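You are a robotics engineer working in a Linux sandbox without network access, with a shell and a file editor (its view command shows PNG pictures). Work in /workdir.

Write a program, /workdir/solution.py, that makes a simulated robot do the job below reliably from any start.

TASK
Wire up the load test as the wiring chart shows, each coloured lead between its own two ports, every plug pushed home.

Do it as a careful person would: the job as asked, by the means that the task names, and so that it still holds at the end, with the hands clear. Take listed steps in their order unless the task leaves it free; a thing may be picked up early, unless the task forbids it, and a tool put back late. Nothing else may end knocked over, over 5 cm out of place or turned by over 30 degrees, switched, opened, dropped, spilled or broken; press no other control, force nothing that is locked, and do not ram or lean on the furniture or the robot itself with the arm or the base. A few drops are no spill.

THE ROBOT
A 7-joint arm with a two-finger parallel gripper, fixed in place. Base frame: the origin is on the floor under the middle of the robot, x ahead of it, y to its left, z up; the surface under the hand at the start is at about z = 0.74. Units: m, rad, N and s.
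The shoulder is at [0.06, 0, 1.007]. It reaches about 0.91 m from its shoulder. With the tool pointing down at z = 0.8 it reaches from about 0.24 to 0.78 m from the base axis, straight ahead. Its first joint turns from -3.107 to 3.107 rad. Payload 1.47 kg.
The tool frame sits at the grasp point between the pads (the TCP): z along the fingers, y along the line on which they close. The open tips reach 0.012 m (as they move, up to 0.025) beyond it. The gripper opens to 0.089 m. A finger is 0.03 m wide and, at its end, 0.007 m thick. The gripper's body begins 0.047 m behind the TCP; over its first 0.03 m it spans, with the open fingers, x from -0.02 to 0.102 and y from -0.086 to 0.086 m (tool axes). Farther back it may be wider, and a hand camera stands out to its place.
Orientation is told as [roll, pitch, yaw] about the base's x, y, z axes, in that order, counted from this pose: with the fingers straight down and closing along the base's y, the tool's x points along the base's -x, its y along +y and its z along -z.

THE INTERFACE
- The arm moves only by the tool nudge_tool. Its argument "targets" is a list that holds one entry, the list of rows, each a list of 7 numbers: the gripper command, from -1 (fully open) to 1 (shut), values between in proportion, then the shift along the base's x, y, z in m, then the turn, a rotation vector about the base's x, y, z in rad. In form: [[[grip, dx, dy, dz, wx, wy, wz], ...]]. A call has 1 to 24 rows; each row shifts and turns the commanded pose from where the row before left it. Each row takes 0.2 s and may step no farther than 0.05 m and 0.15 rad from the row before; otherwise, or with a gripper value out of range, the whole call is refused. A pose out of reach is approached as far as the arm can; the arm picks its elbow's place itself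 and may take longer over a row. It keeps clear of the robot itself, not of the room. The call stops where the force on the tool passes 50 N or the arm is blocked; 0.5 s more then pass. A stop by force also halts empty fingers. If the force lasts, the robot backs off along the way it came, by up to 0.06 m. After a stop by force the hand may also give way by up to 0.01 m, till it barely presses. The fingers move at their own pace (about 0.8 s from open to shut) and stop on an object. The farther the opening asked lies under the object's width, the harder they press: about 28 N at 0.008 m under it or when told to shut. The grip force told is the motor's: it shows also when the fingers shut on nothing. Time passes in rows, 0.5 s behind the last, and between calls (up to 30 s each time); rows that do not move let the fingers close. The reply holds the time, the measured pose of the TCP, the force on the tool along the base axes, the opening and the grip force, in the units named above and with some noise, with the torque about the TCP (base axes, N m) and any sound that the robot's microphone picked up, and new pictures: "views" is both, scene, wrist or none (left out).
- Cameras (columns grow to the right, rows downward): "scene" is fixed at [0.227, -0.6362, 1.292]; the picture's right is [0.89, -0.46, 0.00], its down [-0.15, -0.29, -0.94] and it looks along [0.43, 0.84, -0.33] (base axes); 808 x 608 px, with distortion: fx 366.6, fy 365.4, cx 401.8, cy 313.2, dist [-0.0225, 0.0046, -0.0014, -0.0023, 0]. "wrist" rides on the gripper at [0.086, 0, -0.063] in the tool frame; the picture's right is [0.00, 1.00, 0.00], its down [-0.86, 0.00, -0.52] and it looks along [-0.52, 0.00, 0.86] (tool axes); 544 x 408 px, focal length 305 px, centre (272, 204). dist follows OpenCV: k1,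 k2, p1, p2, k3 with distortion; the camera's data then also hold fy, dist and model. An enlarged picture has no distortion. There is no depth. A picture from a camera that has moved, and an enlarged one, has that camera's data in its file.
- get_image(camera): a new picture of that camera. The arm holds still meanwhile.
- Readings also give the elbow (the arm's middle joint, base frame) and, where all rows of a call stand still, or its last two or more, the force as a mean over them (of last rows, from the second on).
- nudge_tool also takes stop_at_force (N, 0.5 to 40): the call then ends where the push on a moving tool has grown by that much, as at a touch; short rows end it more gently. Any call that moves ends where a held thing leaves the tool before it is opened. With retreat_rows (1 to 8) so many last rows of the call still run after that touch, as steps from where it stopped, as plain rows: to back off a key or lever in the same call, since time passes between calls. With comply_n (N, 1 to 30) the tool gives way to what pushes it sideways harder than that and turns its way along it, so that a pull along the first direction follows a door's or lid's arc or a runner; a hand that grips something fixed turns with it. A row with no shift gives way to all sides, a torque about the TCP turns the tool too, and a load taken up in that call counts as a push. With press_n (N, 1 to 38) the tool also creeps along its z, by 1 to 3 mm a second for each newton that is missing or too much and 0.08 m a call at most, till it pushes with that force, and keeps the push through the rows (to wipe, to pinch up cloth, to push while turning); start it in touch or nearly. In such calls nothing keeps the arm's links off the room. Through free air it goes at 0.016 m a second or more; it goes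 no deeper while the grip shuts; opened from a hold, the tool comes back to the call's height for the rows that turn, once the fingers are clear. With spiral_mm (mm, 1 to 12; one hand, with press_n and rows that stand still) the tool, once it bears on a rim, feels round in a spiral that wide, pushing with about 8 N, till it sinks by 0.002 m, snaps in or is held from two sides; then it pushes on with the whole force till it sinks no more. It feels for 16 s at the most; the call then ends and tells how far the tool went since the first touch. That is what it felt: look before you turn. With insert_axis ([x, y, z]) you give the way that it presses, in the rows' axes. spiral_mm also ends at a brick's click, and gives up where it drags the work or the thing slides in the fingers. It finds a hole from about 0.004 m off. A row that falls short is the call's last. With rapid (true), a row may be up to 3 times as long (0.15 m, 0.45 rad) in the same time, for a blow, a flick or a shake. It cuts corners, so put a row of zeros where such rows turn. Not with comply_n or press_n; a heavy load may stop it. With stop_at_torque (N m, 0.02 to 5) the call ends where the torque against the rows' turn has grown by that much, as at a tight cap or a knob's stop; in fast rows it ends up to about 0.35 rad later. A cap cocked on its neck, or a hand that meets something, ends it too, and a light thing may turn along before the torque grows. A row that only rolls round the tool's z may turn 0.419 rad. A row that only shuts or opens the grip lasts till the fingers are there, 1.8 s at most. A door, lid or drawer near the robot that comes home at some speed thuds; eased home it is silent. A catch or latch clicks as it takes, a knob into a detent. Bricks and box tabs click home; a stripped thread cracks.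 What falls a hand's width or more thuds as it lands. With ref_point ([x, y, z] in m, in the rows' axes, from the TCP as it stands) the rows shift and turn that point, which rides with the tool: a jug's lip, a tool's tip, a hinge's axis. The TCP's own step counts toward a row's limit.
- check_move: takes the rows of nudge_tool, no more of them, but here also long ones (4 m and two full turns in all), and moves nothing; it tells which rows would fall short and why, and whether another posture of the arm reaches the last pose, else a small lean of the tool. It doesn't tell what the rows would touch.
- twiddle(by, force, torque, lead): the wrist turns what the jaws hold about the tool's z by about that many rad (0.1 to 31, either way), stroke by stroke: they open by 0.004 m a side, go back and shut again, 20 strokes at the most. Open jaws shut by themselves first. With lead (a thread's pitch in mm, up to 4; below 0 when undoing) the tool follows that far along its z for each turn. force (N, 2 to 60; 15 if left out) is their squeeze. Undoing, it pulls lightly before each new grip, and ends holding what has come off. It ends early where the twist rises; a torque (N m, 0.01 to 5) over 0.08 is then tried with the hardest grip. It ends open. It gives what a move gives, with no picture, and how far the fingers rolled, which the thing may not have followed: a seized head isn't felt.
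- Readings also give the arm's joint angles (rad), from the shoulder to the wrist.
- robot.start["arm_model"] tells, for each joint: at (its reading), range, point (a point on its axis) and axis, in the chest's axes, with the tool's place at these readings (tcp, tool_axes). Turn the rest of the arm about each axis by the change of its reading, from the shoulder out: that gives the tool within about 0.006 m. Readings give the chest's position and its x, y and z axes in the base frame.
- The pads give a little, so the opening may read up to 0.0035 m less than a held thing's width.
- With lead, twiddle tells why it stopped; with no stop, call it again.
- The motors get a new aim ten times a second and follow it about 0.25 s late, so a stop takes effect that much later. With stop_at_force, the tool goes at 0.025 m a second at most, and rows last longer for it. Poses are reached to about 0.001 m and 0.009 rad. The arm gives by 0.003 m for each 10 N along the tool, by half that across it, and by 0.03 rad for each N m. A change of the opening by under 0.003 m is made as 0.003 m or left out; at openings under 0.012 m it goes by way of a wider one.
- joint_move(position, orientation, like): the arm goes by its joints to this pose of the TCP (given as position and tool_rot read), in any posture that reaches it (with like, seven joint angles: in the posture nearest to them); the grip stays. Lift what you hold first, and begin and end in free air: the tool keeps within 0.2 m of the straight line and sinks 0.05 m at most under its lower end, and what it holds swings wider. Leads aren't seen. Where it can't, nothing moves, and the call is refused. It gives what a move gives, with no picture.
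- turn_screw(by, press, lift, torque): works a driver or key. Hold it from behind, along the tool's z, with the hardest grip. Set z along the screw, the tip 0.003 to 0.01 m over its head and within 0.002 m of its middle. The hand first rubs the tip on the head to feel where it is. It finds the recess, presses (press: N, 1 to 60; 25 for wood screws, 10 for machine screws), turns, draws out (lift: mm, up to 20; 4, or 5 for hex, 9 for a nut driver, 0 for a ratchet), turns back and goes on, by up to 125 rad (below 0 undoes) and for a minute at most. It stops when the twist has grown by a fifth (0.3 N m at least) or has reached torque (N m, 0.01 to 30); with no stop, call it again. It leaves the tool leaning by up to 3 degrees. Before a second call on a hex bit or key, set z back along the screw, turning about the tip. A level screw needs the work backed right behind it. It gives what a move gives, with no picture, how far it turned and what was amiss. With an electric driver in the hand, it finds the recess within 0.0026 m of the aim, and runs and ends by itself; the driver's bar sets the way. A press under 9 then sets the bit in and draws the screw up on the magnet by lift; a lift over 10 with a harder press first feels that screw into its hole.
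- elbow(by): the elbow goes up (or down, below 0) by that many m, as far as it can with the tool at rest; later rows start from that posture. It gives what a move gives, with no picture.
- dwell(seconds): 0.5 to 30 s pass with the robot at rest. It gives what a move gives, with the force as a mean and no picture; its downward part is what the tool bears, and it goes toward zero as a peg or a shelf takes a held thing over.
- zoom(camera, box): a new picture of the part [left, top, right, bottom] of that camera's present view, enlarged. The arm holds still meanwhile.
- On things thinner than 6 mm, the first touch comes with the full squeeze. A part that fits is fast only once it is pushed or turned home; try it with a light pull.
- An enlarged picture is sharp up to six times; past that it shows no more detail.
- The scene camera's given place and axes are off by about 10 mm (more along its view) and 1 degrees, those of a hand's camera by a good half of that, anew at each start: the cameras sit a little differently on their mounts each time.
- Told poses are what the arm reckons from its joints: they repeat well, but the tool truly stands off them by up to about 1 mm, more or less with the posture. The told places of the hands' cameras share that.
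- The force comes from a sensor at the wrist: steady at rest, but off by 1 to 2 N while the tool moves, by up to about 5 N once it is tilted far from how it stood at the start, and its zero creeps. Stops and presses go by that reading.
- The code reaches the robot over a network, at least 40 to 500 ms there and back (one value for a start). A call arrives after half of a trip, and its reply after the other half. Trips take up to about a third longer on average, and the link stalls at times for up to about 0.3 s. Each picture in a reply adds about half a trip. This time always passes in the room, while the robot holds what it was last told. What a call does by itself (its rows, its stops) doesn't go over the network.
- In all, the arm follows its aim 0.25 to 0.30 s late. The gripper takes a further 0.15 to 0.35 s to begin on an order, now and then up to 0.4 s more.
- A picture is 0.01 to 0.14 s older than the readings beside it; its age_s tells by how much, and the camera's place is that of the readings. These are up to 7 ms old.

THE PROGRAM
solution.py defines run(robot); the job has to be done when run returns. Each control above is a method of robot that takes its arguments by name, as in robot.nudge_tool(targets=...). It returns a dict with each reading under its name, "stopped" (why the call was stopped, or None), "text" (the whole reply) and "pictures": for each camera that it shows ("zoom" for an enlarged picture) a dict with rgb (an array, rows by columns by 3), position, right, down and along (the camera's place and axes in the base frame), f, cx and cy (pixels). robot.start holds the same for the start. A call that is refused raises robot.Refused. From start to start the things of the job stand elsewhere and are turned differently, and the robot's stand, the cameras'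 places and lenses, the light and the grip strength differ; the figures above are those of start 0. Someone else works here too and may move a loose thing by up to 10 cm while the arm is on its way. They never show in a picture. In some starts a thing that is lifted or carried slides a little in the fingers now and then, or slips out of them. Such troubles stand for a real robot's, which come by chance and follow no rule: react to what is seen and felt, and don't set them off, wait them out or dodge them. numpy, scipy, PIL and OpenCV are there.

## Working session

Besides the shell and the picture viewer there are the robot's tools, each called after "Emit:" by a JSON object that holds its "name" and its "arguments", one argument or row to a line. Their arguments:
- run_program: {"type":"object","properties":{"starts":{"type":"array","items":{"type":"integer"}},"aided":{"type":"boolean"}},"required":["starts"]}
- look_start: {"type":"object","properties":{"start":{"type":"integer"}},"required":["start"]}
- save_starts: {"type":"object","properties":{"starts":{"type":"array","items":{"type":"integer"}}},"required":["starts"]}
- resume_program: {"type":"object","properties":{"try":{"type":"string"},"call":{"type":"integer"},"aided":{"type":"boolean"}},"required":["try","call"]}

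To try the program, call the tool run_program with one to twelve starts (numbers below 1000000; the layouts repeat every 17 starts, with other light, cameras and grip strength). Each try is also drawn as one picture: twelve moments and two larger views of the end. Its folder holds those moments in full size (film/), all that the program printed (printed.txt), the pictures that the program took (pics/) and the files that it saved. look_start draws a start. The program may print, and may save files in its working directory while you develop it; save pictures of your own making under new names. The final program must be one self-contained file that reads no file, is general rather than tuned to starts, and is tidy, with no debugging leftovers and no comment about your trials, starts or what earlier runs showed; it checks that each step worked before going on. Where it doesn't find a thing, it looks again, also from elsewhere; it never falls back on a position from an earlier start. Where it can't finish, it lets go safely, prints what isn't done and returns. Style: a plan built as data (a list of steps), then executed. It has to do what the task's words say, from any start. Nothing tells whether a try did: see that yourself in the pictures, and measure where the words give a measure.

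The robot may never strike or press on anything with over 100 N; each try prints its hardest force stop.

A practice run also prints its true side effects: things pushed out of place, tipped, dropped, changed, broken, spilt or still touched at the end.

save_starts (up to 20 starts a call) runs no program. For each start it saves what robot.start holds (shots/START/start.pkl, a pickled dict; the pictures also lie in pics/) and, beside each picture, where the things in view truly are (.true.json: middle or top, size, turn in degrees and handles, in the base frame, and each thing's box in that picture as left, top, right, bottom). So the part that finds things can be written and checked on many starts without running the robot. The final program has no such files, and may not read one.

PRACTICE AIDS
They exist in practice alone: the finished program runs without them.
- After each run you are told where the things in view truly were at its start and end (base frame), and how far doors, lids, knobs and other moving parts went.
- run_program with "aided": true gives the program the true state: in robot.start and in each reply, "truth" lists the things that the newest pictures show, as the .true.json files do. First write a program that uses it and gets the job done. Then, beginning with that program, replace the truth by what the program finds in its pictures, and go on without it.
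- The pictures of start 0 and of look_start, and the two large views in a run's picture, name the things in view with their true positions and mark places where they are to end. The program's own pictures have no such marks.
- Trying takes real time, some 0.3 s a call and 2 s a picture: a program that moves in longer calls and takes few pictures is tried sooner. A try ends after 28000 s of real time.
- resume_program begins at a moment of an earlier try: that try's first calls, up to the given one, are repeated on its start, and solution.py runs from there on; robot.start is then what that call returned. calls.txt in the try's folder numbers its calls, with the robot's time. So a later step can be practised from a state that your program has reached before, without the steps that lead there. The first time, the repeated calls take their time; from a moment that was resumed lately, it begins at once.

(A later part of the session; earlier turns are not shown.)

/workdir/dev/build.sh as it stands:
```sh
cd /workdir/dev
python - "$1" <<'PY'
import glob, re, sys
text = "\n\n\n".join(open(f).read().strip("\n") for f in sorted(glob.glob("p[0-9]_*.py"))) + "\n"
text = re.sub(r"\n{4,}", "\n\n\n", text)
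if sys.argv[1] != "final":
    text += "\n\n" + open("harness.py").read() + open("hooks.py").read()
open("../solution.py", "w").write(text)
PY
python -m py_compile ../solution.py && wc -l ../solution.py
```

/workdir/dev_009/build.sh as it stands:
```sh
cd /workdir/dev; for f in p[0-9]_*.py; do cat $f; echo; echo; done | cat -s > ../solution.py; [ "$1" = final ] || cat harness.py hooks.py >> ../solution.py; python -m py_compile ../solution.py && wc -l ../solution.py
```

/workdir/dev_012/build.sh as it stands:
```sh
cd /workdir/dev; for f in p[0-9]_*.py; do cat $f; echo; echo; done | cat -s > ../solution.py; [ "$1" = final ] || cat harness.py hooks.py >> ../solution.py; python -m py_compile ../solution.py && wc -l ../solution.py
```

Emit:
{"name": "run_program", "arguments": {
  "starts": [117,134,151,112,129,146,111,128,145,113,106,108]
}}

```text
start 117: the program ran to its end; ended at 2765 s after 1386 calls; force stops 0; side effects: none; picture: runs/047_start117/film.png
truly, at the start (base frame, m): red lead middle [0.185, 0.326, 0.742]; red plug middle [0.229, 0.461, 0.746], turned -32.0 degrees; red plug middle [0.287, 0.425, 0.746], turned -32.0 degrees; yellow lead middle [0.12, 0.394, 0.742]; yellow plug middle [0.124, 0.537, 0.746], turned -15.0 degrees; yellow plug middle [0.19, 0.518, 0.746], turned -15.0 degrees; black lead middle [0.385, 0.181, 0.742]; black plug middle [0.445, 0.309, 0.746], turned -39.0 degrees; black plug middle [0.498, 0.267, 0.746], turned -39.0 degrees; green lead middle [0.292, 0.369, 0.742]; green plug middle [0.345, 0.507, 0.746], turned -63.0 degrees; green plug middle [0.377, 0.447, 0.746], turned -63.0 degrees; orange lead middle [0.581, -0.032, 0.742]; orange plug middle [0.633, 0.1, 0.746], turned -35.0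 degrees; orange plug middle [0.688, 0.061, 0.746], turned -35.0 degrees; blue lead middle [0.455, 0.117, 0.742]
truly, at the end (base frame, m): red lead middle [0.211, 0.53, 0.761]; red plug middle [0.337, 0.57, 0.786], turned -45.0 degrees; red plug middle [0.235, 0.674, 0.786], turned -45.0 degrees; yellow lead middle [0.285, 0.456, 0.761]; yellow plug middle [0.27, 0.638, 0.786], turned -45.0 degrees; yellow plug middle [0.462, 0.447, 0.786], turned -45.0 degrees; black lead middle [0.348, 0.38, 0.759]; black plug middle [0.369, 0.539, 0.786], turned -45.0 degrees; black plug middle [0.492, 0.417, 0.786], turned -45.0 degrees; green lead middle [0.391, 0.359, 0.76]; green plug middle [0.401, 0.507, 0.786], turned -45.0 degrees; green plug middle [0.521, 0.387, 0.786], turned -45.0 degrees; orange lead middle [0.534, 0.212, 0.769]; orange plug middle [0.551, 0.357, 0.786], turned 137.0 degrees; orange plug middle [0.67, 0.239, 0.786], turned -45.0 degrees; blue lead middle [0.537, 0.194, 0.764]

start 134: the program ran to its end; ended at 1653 s after 948 calls; force stops 0; side effects: none; picture: runs/047_start134/film.png
truly, at the start (base frame, m): red lead middle [0.185, 0.326, 0.742]; red plug middle [0.229, 0.461, 0.746], turned -32.0 degrees; red plug middle [0.287, 0.425, 0.746], turned -32.0 degrees; yellow lead middle [0.12, 0.394, 0.742]; yellow plug middle [0.124, 0.537, 0.746], turned -15.0 degrees; yellow plug middle [0.19, 0.518, 0.746], turned -15.0 degrees; black lead middle [0.385, 0.181, 0.742]; black plug middle [0.445, 0.309, 0.746], turned -39.0 degrees; black plug middle [0.498, 0.267, 0.746], turned -39.0 degrees; green lead middle [0.292, 0.369, 0.742]; green plug middle [0.345, 0.507, 0.746], turned -63.0 degrees; green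 plug middle [0.377, 0.447, 0.746], turned -63.0 degrees; orange lead middle [0.581, -0.032, 0.742]; orange plug middle [0.633, 0.1, 0.746], turned -35.0 degrees; orange plug middle [0.688, 0.061, 0.746], turned -35.0 degrees; blue lead middle [0.455, 0.117, 0.742]
truly, at the end (base frame, m): red lead middle [0.212, 0.53, 0.761]; red plug middle [0.337, 0.571, 0.786], turned -45.0 degrees; red plug middle [0.235, 0.674, 0.786], turned -45.0 degrees; yellow lead middle [0.284, 0.457, 0.762]; yellow plug middle [0.27, 0.638, 0.786], turned -45.0 degrees; yellow plug middle [0.462, 0.447, 0.786], turned -45.0 degrees; black lead middle [0.353, 0.444, 0.772]; black plug middle [0.368, 0.538, 0.786], turned -45.0 degrees; black plug middle [0.491, 0.417, 0.786], turned -45.0 degrees; green lead middle [0.382, 0.364, 0.766]; green plug middle [0.401, 0.508, 0.786], turned -45.0 degrees; green plug middle [0.521, 0.387, 0.786], turned -45.0 degrees; orange lead middle [0.533, 0.213, 0.769]; orange plug middle [0.551, 0.358, 0.786], turned 136.0 degrees; orange plug middle [0.67, 0.239, 0.786], turned -45.0 degrees; blue lead middle [0.537, 0.194, 0.764]

start 151: the program ran to its end; ended at 1875 s after 1092 calls; force stops 0; side effects: none; picture: runs/047_start151/film.png
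truly, at the start (base frame, m): red lead middle [0.185, 0.326, 0.742]; red plug middle [0.229, 0.461, 0.746], turned -32.0 degrees; red plug middle [0.287, 0.425, 0.746], turned -32.0 degrees; yellow lead middle [0.12, 0.394, 0.742]; yellow plug middle [0.124, 0.537, 0.746], turned -15.0 degrees; yellow plug middle [0.19, 0.518, 0.746], turned -15.0 degrees; black lead middle [0.385, 0.181, 0.742]; black plug middle [0.445, 0.309, 0.746], turned -39.0 degrees; black plug middle [0.498, 0.267, 0.746], turned -39.0 degrees; green lead middle [0.292, 0.369, 0.742]; green plug middle [0.345, 0.507, 0.746], turned -63.0 degrees; green plug middle [0.377, 0.447, 0.746], turned -63.0 degrees; orange lead middle [0.581, -0.032, 0.742]; orange plug middle [0.633, 0.1, 0.746], turned -35.0 degrees; orange plug middle [0.688, 0.061, 0.746], turned -35.0 degrees; blue lead middle [0.455, 0.117, 0.742]
truly, at the end (base frame, m): red lead middle [0.211, 0.531, 0.761]; red plug middle [0.337, 0.571, 0.786], turned -45.0 degrees; red plug middle [0.235, 0.673, 0.786], turned -45.0 degrees; yellow lead middle [0.284, 0.457, 0.762]; yellow plug middle [0.462, 0.447, 0.786], turned -45.0 degrees; black lead middle [0.351, 0.433, 0.776]; black plug middle [0.369, 0.539, 0.786], turned -45.0 degrees; black plug middle [0.491, 0.417, 0.786], turned -45.0 degrees; green lead middle [0.385, 0.394, 0.775]; green plug middle [0.4, 0.507, 0.786], turned -45.0 degrees; green plug middle [0.521, 0.387, 0.786], turned -45.0 degrees; orange lead middle [0.534, 0.212, 0.769]; orange plug middle [0.55, 0.357, 0.786], turned 137.0 degrees; orange plug middle [0.67, 0.239, 0.786], turned -45.0 degrees; blue lead middle [0.538, 0.193, 0.764]; blue plug middle [0.581, 0.328, 0.786], turned -45.0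 degrees

start 112: the program ran to its end; ended at 2047 s after 1206 calls; force stops 0; side effects: none; picture: runs/047_start112/film.png
truly, at the start (base frame, m): red lead middle [0.362, 0.158, 0.742]; red plug middle [0.464, 0.257, 0.746], turned -60.0 degrees; red plug middle [0.498, 0.198, 0.746], turned -60.0 degrees; yellow lead middle [0.394, 0.313, 0.742]; yellow plug middle [0.509, 0.355, 0.746], turned -61.0 degrees; yellow plug middle [0.542, 0.295, 0.746], turned -61.0 degrees; black lead middle [0.383, -0.044, 0.745]; black plug middle [0.519, 0.001, 0.746], turned -80.0 degrees; black plug middle [0.524, -0.07, 0.746], turned -88.0 degrees; green lead middle [0.389, 0.016, 0.742]; green plug middle [0.494, 0.112, 0.746], turned -61.0 degrees; green plug middle [0.527, 0.052, 0.746], turned -63.0 degrees; orange lead middle [0.342, -0.317, 0.742]; orange plug middle [0.467, -0.247, 0.746], turned -75.0 degrees; orange plug middle [0.485, -0.313, 0.746], turned -75.0 degrees; blue lead middle [0.347, -0.111, 0.743]
truly, at the end (base frame, m): red lead middle [0.459, 0.336, 0.761]; red plug middle [0.592, 0.41, 0.786], turned -90.0 degrees; red plug middle [0.592, 0.265, 0.786], turned -90.0 degrees; yellow lead middle [0.476, 0.24, 0.767]; yellow plug middle [0.593, 0.36, 0.786], turned -90.0 degrees; yellow plug middle [0.592, 0.089, 0.786], turned -90.0 degrees; black lead middle [0.5, 0.075, 0.77]; black plug middle [0.592, 0.22, 0.786], turned -90.0 degrees; black plug middle [0.592, 0.047, 0.786], turned -90.0 degrees; green lead middle [0.468, 0.08, 0.755]; green plug middle [0.592, 0.175, 0.786], turned -90.0 degrees; green plug middle [0.592, 0.005, 0.786], turned -90.0 degrees; orange lead middle [0.476, -0.116, 0.768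]; orange plug middle [0.592, -0.037, 0.786], turned 91.0 degrees; orange plug middle [0.592, -0.205, 0.786], turned -90.0 degrees; blue lead middle [0.504, -0.111, 0.775]

start 129: the program ran to its end; ended at 2053 s after 1193 calls; force stops 0; side effects: none; picture: runs/047_start129/film.png
truly, at the start (base frame, m): red lead middle [0.362, 0.158, 0.742]; red plug middle [0.464, 0.257, 0.746], turned -60.0 degrees; red plug middle [0.498, 0.198, 0.746], turned -60.0 degrees; yellow lead middle [0.394, 0.313, 0.742]; yellow plug middle [0.509, 0.355, 0.746], turned -61.0 degrees; yellow plug middle [0.542, 0.295, 0.746], turned -61.0 degrees; black lead middle [0.383, -0.044, 0.745]; black plug middle [0.519, 0.001, 0.746], turned -80.0 degrees; black plug middle [0.524, -0.07, 0.746], turned -88.0 degrees; green lead middle [0.389, 0.016, 0.742]; green plug middle [0.494, 0.112, 0.746], turned -61.0 degrees; green plug middle [0.527, 0.052, 0.746], turned -63.0 degrees; orange lead middle [0.342, -0.317, 0.742]; orange plug middle [0.467, -0.247, 0.746], turned -75.0 degrees; orange plug middle [0.485, -0.313, 0.746], turned -75.0 degrees; blue lead middle [0.347, -0.111, 0.743]
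truly, at the end (base frame, m): red lead middle [0.459, 0.336, 0.761]; red plug middle [0.591, 0.41, 0.786], turned -90.0 degrees; yellow lead middle [0.476, 0.239, 0.766]; yellow plug middle [0.592, 0.36, 0.786], turned -90.0 degrees; yellow plug middle [0.592, 0.089, 0.786], turned -90.0 degrees; black lead middle [0.496, 0.07, 0.77]; black plug middle [0.592, 0.22, 0.786], turned -89.0 degrees; black plug middle [0.592, 0.047, 0.786], turned -90.0 degrees; green lead middle [0.463, 0.078, 0.759]; green plug middle [0.592, 0.175, 0.786], turned -90.0 degrees; green plug middle [0.592, 0.005, 0.786], turned -90.0 degrees; orange lead middle [0.478, -0.117, 0.771]; orange plug middle [0.592, -0.037, 0.786], turned 90.0 degrees; orange plug middle [0.592, -0.205, 0.786], turned -90.0 degrees; blue lead middle [0.504, -0.116, 0.773]; blue plug middle [0.592, -0.255, 0.786], turned -90.0 degrees

start 146: the program ran to its end; ended at 2709 s after 1350 calls; force stops 0; side effects: none; picture: runs/047_start146/film.png
truly, at the start (base frame, m): red lead middle [0.362, 0.158, 0.742]; red plug middle [0.464, 0.257, 0.746], turned -60.0 degrees; red plug middle [0.498, 0.198, 0.746], turned -60.0 degrees; yellow lead middle [0.394, 0.313, 0.742]; yellow plug middle [0.509, 0.355, 0.746], turned -61.0 degrees; yellow plug middle [0.542, 0.295, 0.746], turned -61.0 degrees; black lead middle [0.383, -0.044, 0.745]; black plug middle [0.519, 0.001, 0.746], turned -80.0 degrees; black plug middle [0.524, -0.07, 0.746], turned -88.0 degrees; green lead middle [0.389, 0.016, 0.742]; green plug middle [0.494, 0.112, 0.746], turned -61.0 degrees; green plug middle [0.527, 0.052, 0.746], turned -63.0 degrees; orange lead middle [0.342, -0.317, 0.742]; orange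 plug middle [0.467, -0.247, 0.746], turned -75.0 degrees; orange plug middle [0.485, -0.313, 0.746], turned -75.0 degrees; blue lead middle [0.347, -0.111, 0.743]
truly, at the end (base frame, m): red lead middle [0.459, 0.336, 0.761]; red plug middle [0.592, 0.41, 0.786], turned -90.0 degrees; red plug middle [0.592, 0.265, 0.786], turned -90.0 degrees; yellow lead middle [0.476, 0.241, 0.764]; yellow plug middle [0.591, 0.36, 0.786], turned -90.0 degrees; yellow plug middle [0.592, 0.089, 0.786], turned -90.0 degrees; black lead middle [0.504, 0.064, 0.775]; black plug middle [0.592, 0.22, 0.786], turned -89.0 degrees; black plug middle [0.592, 0.047, 0.786], turned -90.0 degrees; green lead middle [0.463, 0.088, 0.757]; green plug middle [0.592, 0.175, 0.786], turned -90.0 degrees; green plug middle [0.591, 0.005, 0.786], turned -90.0 degrees; orange lead middle [0.496, -0.168, 0.772]; orange plug middle [0.592, -0.037, 0.786], turned 91.0 degrees; orange plug middle [0.592, -0.205, 0.786], turned -90.0 degrees; blue lead middle [0.513, -0.108, 0.78]

start 111: the program ran to its end; ended at 2462 s after 1348 calls; force stops 0; side effects: none; picture: runs/047_start111/film.png
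truly, at the start (base frame, m): red lead middle [0.131, 0.354, 0.743]; red plug middle [0.159, 0.498, 0.746], turned -25.0 degrees; red plug middle [0.221, 0.458, 0.747], turned -22.0 degrees; yellow lead middle [0.05, 0.572, 0.742]; yellow plug middle [0.125, 0.693, 0.746], turned -46.0 degrees; yellow plug middle [0.173, 0.644, 0.746], turned -46.0 degrees; black lead middle [0.221, 0.377, 0.743]; black plug middle [0.337, 0.459, 0.746], turned -68.0 degrees; black plug middle [0.362, 0.396, 0.746], turned -68.0 degrees; green lead middle [0.13, 0.505, 0.743]; green plug middle [0.234, 0.599, 0.746], turned -62.0 degrees; green plug middle [0.265, 0.539, 0.746], turned -63.0 degrees; orange lead middle [0.427, 0.125, 0.743]; orange plug middle [0.531, 0.23, 0.746], turned -58.0 degrees; orange plug middle [0.557, 0.165, 0.746], turned -52.0 degrees; blue lead middle [0.403, 0.161, 0.744]
truly, at the end (base frame, m): red lead middle [0.146, 0.617, 0.768]; red plug middle [0.129, 0.779, 0.786], turned -44.0 degrees; red plug middle [0.231, 0.677, 0.786], turned -45.0 degrees; yellow lead middle [0.176, 0.565, 0.761]; yellow plug middle [0.164, 0.744, 0.786], turned -45.0 degrees; yellow plug middle [0.356, 0.553, 0.786], turned -45.0 degrees; black lead middle [0.241, 0.536, 0.767]; black plug middle [0.263, 0.645, 0.786], turned -45.0 degrees; black plug middle [0.385, 0.523, 0.786], turned -45.0 degrees; green lead middle [0.266, 0.537, 0.776]; green plug middle [0.294, 0.613, 0.786], turned -45.0 degrees; green plug middle [0.414, 0.493, 0.786], turned -46.0 degrees; orange lead middle [0.407, 0.313, 0.762]; orange plug middle [0.444, 0.463, 0.786], turned -45.0 degrees; orange plug middle [0.563, 0.344, 0.786], turned -45.0 degrees; blue lead middle [0.438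, 0.286, 0.761]

start 128: the program ran to its end; ended at 1562 s after 929 calls; force stops 0; side effects: none; picture: runs/047_start128/film.png
truly, at the start (base frame, m): red lead middle [0.131, 0.354, 0.743]; red plug middle [0.159, 0.498, 0.746], turned -25.0 degrees; red plug middle [0.221, 0.458, 0.747], turned -22.0 degrees; yellow lead middle [0.05, 0.572, 0.742]; yellow plug middle [0.125, 0.693, 0.746], turned -46.0 degrees; yellow plug middle [0.173, 0.644, 0.746], turned -46.0 degrees; black lead middle [0.221, 0.377, 0.743]; black plug middle [0.337, 0.459, 0.746], turned -68.0 degrees; black plug middle [0.362, 0.396, 0.746], turned -68.0 degrees; green lead middle [0.13, 0.505, 0.743]; green plug middle [0.234, 0.599, 0.746], turned -62.0 degrees; green plug middle [0.265, 0.539, 0.746], turned -63.0 degrees; orange lead middle [0.427, 0.125, 0.743]; orange plug middle [0.531, 0.23, 0.746], turned -58.0 degrees; orange plug middle [0.557, 0.165, 0.746], turned -52.0 degrees; blue lead middle [0.403, 0.161, 0.744]
truly, at the end (base frame, m): red lead middle [0.151, 0.618, 0.781]; red plug middle [0.129, 0.779, 0.786], turned -44.0 degrees; red plug middle [0.231, 0.677, 0.786], turned -45.0 degrees; yellow lead middle [0.19, 0.557, 0.762]; yellow plug middle [0.164, 0.744, 0.786], turned -45.0 degrees; yellow plug middle [0.356, 0.553, 0.786], turned -45.0 degrees; black lead middle [0.234, 0.558, 0.782]; black plug middle [0.263, 0.645, 0.786], turned -45.0 degrees; black plug middle [0.385, 0.522, 0.786], turned -45.0 degrees; green lead middle [0.243, 0.526, 0.772]; green plug middle [0.295, 0.613, 0.786], turned -45.0 degrees; green plug middle [0.415, 0.493, 0.786], turned 136.0 degrees; orange lead middle [0.409, 0.313,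 0.763]; orange plug middle [0.445, 0.464, 0.786], turned -45.0 degrees; orange plug middle [0.564, 0.345, 0.786], turned -45.0 degrees; blue lead middle [0.438, 0.286, 0.761]

start 145: the program ran to its end; ended at 1745 s after 1039 calls; force stops 0; side effects: none; picture: runs/047_start145/film.png
truly, at the start (base frame, m): red lead middle [0.131, 0.354, 0.743]; red plug middle [0.159, 0.498, 0.746], turned -25.0 degrees; red plug middle [0.221, 0.458, 0.747], turned -22.0 degrees; yellow lead middle [0.05, 0.572, 0.742]; yellow plug middle [0.125, 0.693, 0.746], turned -46.0 degrees; yellow plug middle [0.173, 0.644, 0.746], turned -46.0 degrees; black lead middle [0.221, 0.377, 0.743]; black plug middle [0.337, 0.459, 0.746], turned -68.0 degrees; black plug middle [0.362, 0.396, 0.746], turned -68.0 degrees; green lead middle [0.13, 0.505, 0.743]; green plug middle [0.234, 0.599, 0.746], turned -62.0 degrees; green plug middle [0.265, 0.539, 0.746], turned -63.0 degrees; orange lead middle [0.427, 0.125, 0.743]; orange plug middle [0.531, 0.23, 0.746], turned -58.0 degrees; orange plug middle [0.557, 0.165, 0.746], turned -52.0 degrees; blue lead middle [0.403, 0.161, 0.744]
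truly, at the end (base frame, m): red lead middle [0.155, 0.614, 0.762]; red plug middle [0.129, 0.779, 0.786], turned -44.0 degrees; red plug middle [0.231, 0.677, 0.786], turned -45.0 degrees; yellow lead middle [0.19, 0.558, 0.761]; yellow plug middle [0.163, 0.743, 0.786], turned -45.0 degrees; yellow plug middle [0.355, 0.552, 0.786], turned -45.0 degrees; black lead middle [0.234, 0.515, 0.758]; black plug middle [0.263, 0.645, 0.786], turned -45.0 degrees; black plug middle [0.385, 0.523, 0.786], turned -45.0 degrees; green lead middle [0.243, 0.535, 0.763]; green plug middle [0.294, 0.613, 0.786], turned -45.0 degrees; green plug middle [0.415, 0.494, 0.786], turned -46.0 degrees; orange lead middle [0.408, 0.314, 0.763]; orange plug middle [0.445, 0.464, 0.786], turned -45.0 degrees; orange plug middle [0.563, 0.345, 0.786], turned -45.0 degrees; blue lead middle [0.437, 0.287, 0.761]

start 113: the program ran to its end; ended at 2205 s after 1068 calls; force stops 0; side effects: none; picture: runs/047_start113/film.png
truly, at the start (base frame, m): red lead middle [0.163, 0.474, 0.742]; red plug middle [0.183, 0.613, 0.746], turned -25.0 degrees; red plug middle [0.245, 0.592, 0.746], turned -24.0 degrees; yellow lead middle [0.006, 0.553, 0.742]; yellow plug middle [0.051, 0.688, 0.746], turned -32.0 degrees; yellow plug middle [0.109, 0.652, 0.746], turned -32.0 degrees; black lead middle [0.377, 0.259, 0.743]; black plug middle [0.419, 0.395, 0.746], turned -30.0 degrees; black plug middle [0.478, 0.36, 0.746], turned -34.0 degrees; green lead middle [0.215, 0.458, 0.744]; green plug middle [0.34, 0.528, 0.746], turned -75.0 degrees; green plug middle [0.357, 0.461, 0.746], turned -70.0 degrees; orange lead middle [0.442, 0.03, 0.742]; orange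 plug middle [0.487, 0.165, 0.746], turned -32.0 degrees; orange plug middle [0.545, 0.129, 0.746], turned -32.0 degrees; blue lead middle [0.413, 0.203, 0.743]
truly, at the end (base frame, m): red lead middle [0.124, 0.595, 0.761]; red plug middle [0.163, 0.743, 0.786], turned -45.0 degrees; red plug middle [0.266, 0.641, 0.786], turned -45.0 degrees; yellow lead middle [0.217, 0.539, 0.772]; yellow plug middle [0.391, 0.517, 0.786], turned -45.0 degrees; yellow plug middle [0.199, 0.708, 0.786], turned -45.0 degrees; black lead middle [0.331, 0.437, 0.765]; black plug middle [0.299, 0.61, 0.786], turned -44.0 degrees; black plug middle [0.421, 0.487, 0.786], turned -45.0 degrees; green lead middle [0.299, 0.427, 0.756]; green plug middle [0.33, 0.578, 0.786], turned -45.0 degrees; green plug middle [0.451, 0.458, 0.786], turned -45.0 degrees; orange lead middle [0.434, 0.292, 0.762]; orange plug middle [0.48, 0.428, 0.786], turned -45.0 degrees; orange plug middle [0.598, 0.309, 0.786], turned -45.0 degrees; blue lead middle [0.488, 0.237, 0.759]

start 106: the program ran to its end; ended at 1394 s after 852 calls; force stops 0; side effects: none; picture: runs/047_start106/film.png
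truly, at the start (base frame, m): red lead middle [0.193, 0.445, 0.744]; red plug middle [0.22, 0.584, 0.746], turned -25.0 degrees; red plug middle [0.281, 0.557, 0.746], turned -23.0 degrees; yellow lead middle [-0.018, 0.563, 0.742]; yellow plug middle [0.115, 0.613, 0.746], turned -83.0 degrees; yellow plug middle [0.123, 0.546, 0.746], turned -83.0 degrees; black lead middle [0.351, 0.245, 0.742]; black plug middle [0.421, 0.369, 0.746], turned -43.0 degrees; black plug middle [0.47, 0.323, 0.746], turned -43.0 degrees; green lead middle [0.2, 0.435, 0.744]; green plug middle [0.318, 0.508, 0.747], turned -66.0 degrees; green plug middle [0.343, 0.452, 0.746], turned -71.0 degrees; orange lead middle [0.44, 0.07, 0.743]; orange plug middle [0.557, 0.15, 0.747], turned -65.0 degrees; orange plug middle [0.582, 0.086, 0.746], turned -70.0 degrees; blue lead middle [0.486, 0.147, 0.743]
truly, at the end (base frame, m): red lead middle [0.198, 0.543, 0.76]; red plug middle [0.199, 0.709, 0.786], turned -45.0 degrees; red plug middle [0.302, 0.606, 0.786], turned -45.0 degrees; yellow lead middle [0.239, 0.502, 0.764]; yellow plug middle [0.235, 0.674, 0.786], turned -45.0 degrees; yellow plug middle [0.426, 0.482, 0.786], turned -45.0 degrees; black lead middle [0.307, 0.416, 0.761]; black plug middle [0.334, 0.574, 0.786], turned -45.0 degrees; black plug middle [0.456, 0.452, 0.786], turned -45.0 degrees; green lead middle [0.322, 0.404, 0.761]; green plug middle [0.365, 0.542, 0.786], turned -45.0 degrees; green plug middle [0.486, 0.423, 0.786], turned -45.0 degrees; orange lead middle [0.488, 0.26, 0.764]; orange plug middle [0.516, 0.393, 0.786], turned -45.0 degrees; orange plug middle [0.634, 0.274, 0.786], turned -45.0 degrees; blue lead middle [0.514, 0.214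, 0.756]

start 108: the program ran to its end; ended at 1482 s after 894 calls; force stops 0; side effects: none; picture: runs/047_start108/film.png
truly, at the start (base frame, m): red lead middle [0.393, 0.358, 0.742]; red plug middle [0.52, 0.421, 0.746], turned -77.0 degrees; red plug middle [0.535, 0.355, 0.746], turned -78.0 degrees; yellow lead middle [0.346, 0.588, 0.742]; yellow plug middle [0.483, 0.551, 0.746], turned -119.0 degrees; yellow plug middle [0.451, 0.491, 0.746], turned -119.0 degrees; black lead middle [0.405, 0.05, 0.744]; black plug middle [0.542, 0.085, 0.746], turned -93.0 degrees; black plug middle [0.539, 0.017, 0.746], turned -93.0 degrees; green lead middle [0.377, 0.15, 0.742]; green plug middle [0.501, 0.22, 0.746], turned -74.0 degrees; green plug middle [0.519, 0.155, 0.746], turned -74.0 degrees; orange lead middle [0.42, -0.266, 0.742]; orange plug middle [0.551, -0.21, 0.746], turned -80.0 degrees; orange plug middle [0.562, -0.277, 0.746], turned -80.0 degrees; blue lead middle [0.302, -0.008, 0.742]
truly, at the end (base frame, m): red lead middle [0.464, 0.416, 0.759]; red plug middle [0.592, 0.51, 0.786], turned -90.0 degrees; red plug middle [0.593, 0.365, 0.786], turned -90.0 degrees; yellow lead middle [0.474, 0.321, 0.763]; yellow plug middle [0.592, 0.46, 0.786], turned -90.0 degrees; black lead middle [0.506, 0.165, 0.767]; black plug middle [0.592, 0.32, 0.786], turned -90.0 degrees; black plug middle [0.592, 0.147, 0.786], turned -90.0 degrees; green lead middle [0.463, 0.199, 0.757]; green plug middle [0.593, 0.275, 0.786], turned -90.0 degrees; green plug middle [0.592, 0.105, 0.786], turned -90.0 degrees; orange lead middle [0.479, -0.016, 0.776]; orange plug middle [0.592, 0.063, 0.786], turned 90.0 degrees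; orange plug middle [0.592, -0.105, 0.786], turned -90.0 degrees; blue lead middle [0.507, 0.001, 0.769]; blue plug middle [0.592, 0.021, 0.786], turned -90.0 degrees
```

```bash
cd /workdir; python dev/rep.py -f $(ls runs | grep ^047) | cut -c1-210; grep -c 'passed its' runs/047*/out.txt | grep -v ':0'
```

```text
== 047_start106 steps 13 shifts 1 SEATED 12 gaps [1.0, 0.5, 1.0, 0.5, 1.0, 1.0, 0.0, 0.0, 0.5, 0.5, 1.0, 0.5] real 1186
gre4  #50 (224,73,0) y-22 m0.02 landed 24.0 dz0.5 dz0.5 t8 o12.5 I2 [0.6,-0.4,-0.2] -0.4 P-0.4,0.0,0.72 S fr6 F17 d16.4 r0.2 u-0.3 G1.0
ora8  #731  shift [659,153] -53 -> [680,132] 0 (5,0.02,0) dz-1.9 dz-2.6
== 047_start108 steps 14 shifts 2 SEATED 12 gaps [1.5, 1.0, 0.5, 1.0, 0.0, 0.5, 0.0, 0.0, 1.5, 0.0, 0.5, 0.5] real 1315
yel1  #612  shift [-46,125] 72 -> [-46,95] -0 (4,0.02,0) dz0.3 dz-1.7
bla3  #775  shift [436,74] 28 -> [406,144] 0 (74,0.014,3) dz0.6 dz-1.8
== 047_start111 steps 25 shifts 10 SEATED 12 gaps [0.5, 0.5, 1.5, 0.5, 1.0, 0.5, 0.0, 0.5, 2.0, 0.5, 2.0, 0.5] real 2253
red0  #178 (221,192,0) y20 m0.05 landed 12.0 dz0.2 dz0.2 t8 o12.4 I2 [0.8,-0.4,0.2] 0.0 P-0.4,-0.1,0.74 S fr4 F13 d17.4 r-0.1 u-0.6 G0.0
red2  #685  shift [240,96] -30 -> [140,96] 0 (49,0.014,3) dz0.0 dz-1.4
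gre7  #720  shift [141,54] 8 -> [120,75] 0 (5,0.02,0) dz14.1 shift TUG shift [211,81] -> [320,100] 155 dz-0.0 dz-1.7 something is under the fingers
red2  #834  shift [216,92] 85 -> [195,113] 0 (15,0.02,3) dz0.1 dz-2.5
red2  #879  shift TUG shift [252,111] -> [349,164] 70 dz3.5 something is under the fingers
red2  #911  shift [213,92] 75 -> [192,113] -0 (5,0.02,15) dz4.4 shift TUG shift [230,97] -> [317,165] 54 dz6.1 something is under the fingers something is under the fingers
red2  #959  shift [213,89] 72 -> [202,116] 0 (15,0.02,1) dz0.0 dz-2.8
red2  #1007  shift TUG shift [227,103] -> [305,180] 51 dz5.0 something is under the fingers
red2  #1038  shift [214,89] 62 -> [192,110] 0 (24,0.02,31) shift TUG shift [237,101] -> [311,183] 59 dz2.1 dz2.8 the arm does not reach the lead
red2  #1093  shift [227,93] 61 -> [197,123] 0 (24,0.02,8) dz0.2 dz0.8
red2  #1135  the arm cannot take the plug from where it lies
red2  #1161  the arm cannot take the plug from where it lies
red2  #1187  shift TUG shift [219,115] -> [277,208] 56 dz5.2 something is under the fingers
red2  #1218 (205,100,5) y47 m0.04 landed 12.0 dz2.3 dz5.2 something is under the fingers
red2  #1263 (205,98,5) y47 m0.04 landed 12.0 dz1.9 dz1.9 t14 o12.4 I2 [2.4,-0.4,0.2] -0.5 P0.1,-0.1,0.75 S fr19 F19 d14.4 r-0.6 u0.7 G1.5
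== 047_start112 steps 21 shifts 6 SEATED 12 gaps [1.5, 1.0, 0.5, 0.0, 0.5, 1.0, 0.5, 0.5, 2.0, 0.5, 1.5, 1.0] real 1948
yel5  #680  shift [115,65] 28 -> [94,86] -0 (5,0.02,0) dz0.2 dz-2.0
blu11 #779  shift [360,53] -25 -> [422,115] 0 (4,0.02,9) dz10.9 shift TUG shift [362,97] -> [337,204] 77 dz3.3 something is under the fingers something is under the fingers
blu11 #821  shift [375,55] -18 -> [429,109] 17 (24,0.02,1) dz0.5 dz3.1
blu11 #857  shift TUG shift [356,162] -> [357,270] 141 dz1.9 dz2.0
blu11 #894 (379,62,0) y-18 m0.03 landed 12.0 dz23.6 landed 24.0 dz35.4 dz10.6 something is under the fingers
blu11 #940  shift [373,58] -26 -> [427,112] 0 (57,0.014,0) dz0.3 dz2.9
blu11 #977 (382,69,3) y-20 m0.05 landed 12.0 dz10.4 landed 24.0 dz28.0 dz4.4 something is under the fingers
blu11 #1026  shift [382,66] -30 -> [453,136] 0 (57,0.014,0) dz0.6 dz3.0
blu11 #1062 (384,70,0) y-18 m0.05 landed 12.0 dz11.6 landed 24.0 dz21.0 dz4.6 something is under the fingers
blu11 #1111 (378,66,0) y-17 m0.08 landed 12.0 dz13.6 landed 24.0 dz30.0 dz3.6 dz3.6 t8 o12.8 I2 [1.2,-0.8,0.4] 0.2 P-0.1,1.1,0.75 S fr5 F14 d18.6 r0.3 u-1.6 G0.5
== 047_start113 steps 18 shifts 4 SEATED 12 gaps [1.5, 2.5, 1.5, 0.0, 0.5, 1.5, 0.5, 0.0, 1.0, 0.5, 2.0, 1.5] real 1835
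bla3  #299  the arm cannot take the plug from where it lies
yel5  #640 (-42,135,0) y6 m0.08 dz0.4 t8 o12.5 I2 [-0.9,-0.8,-2.1] -2.8 P0.0,-0.1,0.70 U fr14 F40 d25.2 r0.2 u-5.8 S fr0 F22 d17.9 r-0.9 u2.4 G1.5
bla6  #720  shift [502,63] -8 -> [562,88] -17 (5,0.02,0) dz0.1 dz-1.8
bla6  #755 (560,89,0) y-37 m0.15 landed 12.0 dz0.4 dz0.4 t8 o12.5 the plug is not in the jaws
bla6  #795 (558,83,0) y-41 m0.13 landed 12.0 dz0.3 dz0.3 t8 o12.8 I2 [-0.4,-1.2,0.7] 1.1 P0.1,-0.2,0.71 S fr7 F17 d17.4 r-0.0 u-2.0 G0.0
blu9  #860  shift [373,33] -32 -> [444,103] -32 (24,0.02,20) dz2.3 dz3.3
blu9  #899  shift [379,37] -30 -> [471,76] -30 (24,0.02,71) dz38.9 shift TUG shift [428,141] -> [486,234] 156 dz0.3 dz-2.3 something is under the fingers
blu9  #947  shift TUG shift [474,173] -> [532,266] 139 dz-0.1 dz-2.2
== 047_start117 steps 28 shifts 7 SEATED 12 gaps [0.5, 1.5, 1.5, -0.5, 0.5, 0.5, 0.0, 0.5, 1.5, 0.5, 0.5, 1.5] real 2139
red2  #299 (148,170,0) y13 m0.04 dz0.2 t8 o12.5 the plug is not in the jaws
bla3  #712  shift [401,121] -7 -> [355,167] -7 (105,0.014,0) dz0.1 dz-1.7
bla3  #748  shift [389,176] -34 -> [351,138] 0 (81,0.014,0) dz0.4 dz0.7
bla3  #784  the plug is not where it was seen
yel1  #817  shift [63,200] 89 -> [42,179] 0 (5,0.02,0) dz0.1 dz-1.9
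yel1  #856  the arm cannot take the plug from where it lies
yel1  #882  the arm cannot take the plug from where it lies
bla3  #908  shift TUG shift [426,147] -> [500,227] 52 dz0.0 dz-1.7
bla3  #943  the plug is not where it was seen
bla3  #977  the plug is not where it was seen
yel1  #1011  shift [50,186] 49 -> [28,165] -0 (5,0.02,0) dz0.0 dz-1.9
bla3  #1106  shift [390,140] -18 -> [341,119] -17 (95,0.014,2) dz-0.1 dz1.5
bla3  #1142  the plug is not where it was seen
bla3  #1177  the plug is not where it was seen
bla3  #1211  shift [378,144] -47 -> [341,106] -17 (24,0.02,16) dz2.9 dz1.1
bla3  #1247 (345,113,3) y-21 m0.11 landed 12.0 dz3.9 landed 24.0 dz2.7 landed 36.0 dz12.8 dz12.6 something is under the fingers
bla3  #1299 (361,106,0) y-29 m0.14 landed 12.0 dz0.6 dz0.6 t8 o12.5 I2 [2.2,-0.6,0.8] 0.5 P-0.0,-0.3,0.76 S fr6 F18 d17.0 r-0.1 u-0.8 G0.0
== 047_start128 steps 15 shifts 3 SEATED 12 gaps [0.5, 1.0, 0.5, 0.0, 0.0, 0.5, 1.5, 0.0, 0.5, 1.0, 0.5, 0.5] real 1526
red2  #676  shift [248,105] -44 -> [268,154] -34 (14,0.02,44) dz1.7 dz2.4
gre7  #775  shift [267,76] -14 -> [305,168] 0 (15,0.02,0) dz0.8 dz-0.9
gre7  #813  shift [303,140] -54 -> [341,156] 0 (15,0.02,39) dz4.5 dz3.0
== 047_start129 steps 21 shifts 5 SEATED 12 gaps [1.5, 1.0, 1.0, 0.0, 0.0, 1.0, 0.5, 0.0, 1.0, 0.5, 0.5, 0.5] SEATED 12 gaps [1.5, 1.0, 1.0, 0.5, 0.0, 1.0, 0.5, 0.0, 1.0, 0.5, 0.5, 0.5] real 1699
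yel5  #682  shift [116,64] 29 -> [95,86] 0 (4,0.02,1) dz0.3 dz-1.7
blu11 #780  shift [372,38] -21 -> [435,101] 17 (24,0.02,21) dz12.3 shift TUG shift [362,98] -> [340,205] 92 dz0.4 dz-2.4 something is under the fingers
blu11 #828  the plug is not where it was seen
blu11 #863  the plug is not where it was seen
blu11 #898  shift [372,62] -18 -> [427,116] 0 (24,0.02,1) dz0.2 dz1.0
blu11 #935  shift TUG shift [481,151] -> [479,261] 82 dz-0.7 dz-2.1
blu11 #972  shift [421,92] -55 -> [442,113] 17 (15,0.02,0) dz0.2 dz-2.3
bla6  #1073  U fr5 F42 d25.2 r1.1 u-0.7 G0.5
bla6  #1104  U fr0 F42 d25.0 r0.8 u-3.6 G0.5
== 047_start134 steps 15 shifts 3 SEATED 12 gaps [0.5, 0.5, 0.5, 1.0, 0.0, 1.0, 0.0, 0.0, 0.5, 0.5, 0.5, 1.5] real 1439
bla3  #673  shift [399,122] -7 -> [358,122] -7 (104,0.014,0) dz0.5 dz1.4
bla3  #708  shift [394,129] -25 -> [424,100] -17 (123,0.014,0) dz4.2 shift TUG shift [414,150] -> [474,242] 54 dz0.2 dz-1.8 something is under the fingers
bla3  #757 (395,128,0) y-25 m0.17 landed 36.0 dz0.7 dz0.7 t8 o12.5 I2 [3.8,0.6,1.3] 0.8 P0.1,0.0,0.68 S fr7 F16 d17.4 r-0.2 u-1.4 G1.0
yel1  #823  shift [63,199] 89 -> [41,177] 0 (5,0.02,0) dz0.3 dz-1.8
== 047_start145 steps 17 shifts 5 SEATED 12 gaps [1.0, 1.5, 0.5, 0.0, 1.0, 1.0, 0.5, 0.5, 0.5, 0.0, 1.0, 1.0] real 1773
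red2  #675  shift [241,108] -49 -> [261,157] 0 (24,0.02,37) dz10.0 shift TUG shift [184,218] -> [114,270] 157 dz0.7 dz1.5 something is under the fingers
red2  #721  shift [205,148] -11 -> [233,159] -17 (14,0.02,4) dz7.3 shift TUG shift [192,184] -> [178,270] 70 dz6.4 something is under the fingers something is under the fingers
red2  #763  shift TUG shift [136,248] -> [56,270] 168 dz0.8 dz-1.2
red2  #800 (155,157,5) y-17 m0.07 landed 12.0 dz3.5 landed 24.0 dz2.3 dz2.3 t8 o12.7 I2 [1.2,0.2,1.5] 1.8 P-0.1,-0.4,0.73 S fr11 F15 d15.5 r-0.2 u1.5 G0.0
gre7  #870  shift [218,108] -46 -> [289,178] -34 (73,0.014,53) dz7.1 shift TUG shift [135,158] -> [70,247] 130 dz1.0 dz-0.2 something is under the fingers
gre7  #917  shift [223,113] -42 -> [293,184] 0 (5,0.02,45) dz2.7 dz-1.2
gre7  #954 (215,108,0) y-37 m0.12 landed 12.0 dz1.1 dz1.1 t8 o12.7 I2 [0.8,0.2,1.2] 1.6 P0.1,-0.2,0.72 S fr3 F14 d17.4 r0.0 u-1.0 G0.0
== 047_start146 steps 25 shifts 8 SEATED 12 gaps [1.5, 2.0, 0.5, 0.5, 0.0, 0.5, 0.5, 1.0, 1.5, 1.0, 1.5, 0.5] real 2480
blu11 #746  shift [356,44] -25 -> [427,115] 17 (24,0.02,7) dz5.2 shift TUG shift [358,104] -> [341,212] 96 dz1.1 dz-0.6 the lead is not in the jaws
blu11 #795  shift [376,54] -30 -> [430,108] 17 (73,0.014,3) dz1.5 dz3.3
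blu11 #831 (381,58,4) y-12 m0.02 landed 12.0 dz29.1 dz11.5 something is under the fingers
blu11 #874  shift TUG shift [365,81] -> [342,189] 61 landed 24.0 dz3.8 something is under the fingers
blu11 #905  shift [372,52] -19 -> [352,101] 17 (14,0.02,8) landed 12.8 dz0.9 dz-0.7
blu11 #942 (346,76,0) y5 m0.09 landed 12.0 dz5.1 landed 24.0 dz6.0 landed 36.0 dz24.0 dz2.2 dz2.2 t8 o12.4 shift [395,83] 4 -> [433,120] 0 putdown dz3.0 the lead did not follow
blu11 #1001  shift [435,110] -31 -> [517,76] 0 (5,0.02,0) dz1.1 dz-0.5
blu11 #1038  the plug is not where it was seen
blu11 #1073  the plug is not where it was seen
blu11 #1108  shift TUG shift [401,157] -> [412,206] 214 dz0.9 dz-0.9
blu11 #1144 (486,97,4) y-20 m0.11 dz0.6 t9 o12.4 shift [664,135] 0 -> [664,135] 0 (214,0.014,0) the plug has moved in the jaws
blu11 #1193  shift [630,168] -63 -> [690,143] 0 (24,0.02,30) dz4.7 dz3.9
blu11 #1230  shift [678,132] -28 -> [698,181] 0 (14,0.02,44) dz4.0 dz2.2
== 047_start151 steps 19 shifts 4 SEATED 12 gaps [1.0, 1.0, 0.5, 0.0, 1.0, 1.0, 0.0, 0.5, 2.0, 0.5, 1.0, 0.5] real 1601
bla3  #675  shift [400,122] -6 -> [358,122] -6 (104,0.014,0) dz0.2 dz1.4
bla3  #710  shift [393,130] -27 -> [423,100] -17 (65,0.014,0) dz0.1 dz-2.2
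bla3  #746 (410,98,0) y-13 m0.16 landed 24.0 dz4.7 dz4.8 landed 12.0 dz2.2 landed 36.0 dz5.2 dz0.2 dz0.2 t8 o12.9 shift [364,104] -10 -> [354,128] 0 putdown dz4.0 the lead did not follow
yel1  #869  shift [61,197] 89 -> [40,176] -0 (5,0.02,0) dz0.3 dz-1.7
yel1  #911  the arm cannot take the plug from where it lies
yel1  #937  the arm cannot take the plug from where it lies
yel1  #963  shift [46,183] 48 -> [25,162] 0 (5,0.02,0) dz0.3 dz-1.7
```

```bash
cd /workdir && mkdir -p dev_047 && cp dev/p[0-9]*.py dev_047/ && bash dev/build.sh final && cp solution.py v/final_048.py && diff v/final_031.py solution.py | grep '^>' | cut -c3- ; awk 'length>120' solution.py; python -m pyflakes solution.py 2>&1 | head; grep -n 'open(\|print(' solution.py
```

```text
1474 ../solution.py
class Stuck(Exception):
    """The hand cannot be got clear of the bench."""


TIPPINGS = (0.85, 0.0), (-0.6, 0.0), (0.3, 0.6), (0.3, -0.6)
    def towards(self, other, part):
        spin = Rotation.from_matrix(other.axes @ self.axes.T).as_rotvec()
        return Pose(self.place + part * (other.place - self.place), turn(part * spin) @ self.axes)

        self.slack_place = self.pose.place
        self.tippings = itertools.cycle(itertools.product(TIPPINGS, (0.02, FULL_OPENING)))
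        """Runs rows, up to one that falls short, and returns why they were stopped, or None."""
            stopped = self.note(self.robot.nudge_tool(targets=[rows[first:first + 24]], **options))
            if stopped or "out of reach" in self.reply["text"]:
    def side_pull(self):
        return (self.force - self.idle_force) * [1, 1, 0]

        """Takes the empty hand up gently, giving way to a cord that pulls it aside; tells if it is there and free."""
        for _ in range(3):
            if np.linalg.norm(self.side_pull()) > 1.5:
                self.creep(self.pose.shifted(0.025 * unit(self.side_pull())))
                self.creep(within_reach(self.pose.at_height(z)))
        return self.pose.place[2] > z - 0.01 and np.linalg.norm(self.force - self.idle_force) < 3.0

    def get_clear(self):
        """Takes the empty hand high up. A cord that hangs on a finger is given slack and tipped off it."""
        if not self.reply["stopped"] and self.rise(0.98):
            return
        yaw = azimuth(self.slack_place) + self.side * 0.35
        for tipping, opening in itertools.islice(self.tippings, 16):
            give = self.side_pull() * 0.03 / max(np.linalg.norm(self.side_pull()), 1.0)
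            self.creep(within_reach(Pose(self.slack_place + give, tool_axes(yaw))))
            self.set_jaws(opening)
            tipped = Pose(self.pose.place, tool_axes(yaw, *tipping))
            high = within_reach(tipped.at_height(1.0))
            upright = within_reach(Pose(high.place, tool_axes(yaw)))
            if not self.creep(tipped, high, upright) and self.pose.place[2] > 0.95:
                return
        raise Stuck("a cord holds the hand")
            raised = self.pose.at_height(max(self.pose.place[2], floor))
            if self.reply["stopped"] or self.move(raised) or self.pose.place[2] < 0.93:
                self.get_clear()
        if self.reply["stopped"]:
            return False
CLEAN_LANDING = 0.002
LANDING_ON_CORD = 0.004
        self.touches = []
    def stand_off(self, touch):
        """How high over the bench the fingertips are. Jaws that shut too high ride over round things with a jolt."""
        return touch - np.median(self.touches or [0.001])

        for ahead, allowed in [(ahead, CLEAN_LANDING) for ahead in landings] + [(0.0, LANDING_ON_CORD)]:
            if self.stand_off(touch := self.lower(grasp.shifted(ahead * way))) < allowed:
        self.touches.append(touch)
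        hand, row = self.hand, self.row
        away = max(0.06 - row.out(hand.pose.place), 0.0) * -row.inward
            if hand.rise(0.86):
                hand.set_jaws(opening)
        hand.slack_place = row.point(row.along(hand.pose.place), max(row.out(hand.pose.place), 0.11), 0.07)
        hand.get_clear()
            step = 0.002 if push > 30 else 0.0035 if depth > 0.007 else 0.0025
            shift = step * row.inward + (force + push * row.inward) * 0.0002
        """Grips a lead and draws it just over the bench, as far towards the goal as the arm can."""
        hand, hover = self.hand, grasp.shifted(UP * HOVER)
        goals = (within_reach(grasp.towards(goal, part)) for part in (1.0, 0.7, 0.4))
        goal = next((goal for goal in goals if hand.travel(hover, [grasp, goal, goal.at_height(0.87)], 0.85)), None)
        if goal is None:
            if self.stand_off(self.lower(grasp, 6.0)) > (CLEAN_LANDING if opening == CORD_OPENING else LANDING_ON_CORD):
    except (Trouble, Stuck, robot.Refused) as trouble:
python3.13: No module named pyflakes
1469:        print(f"Stopped: {trouble}")
1471:        print("Not done: no lead is plugged in.")
1474:            print(f"Not done, or not confirmed: {step}.")
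```

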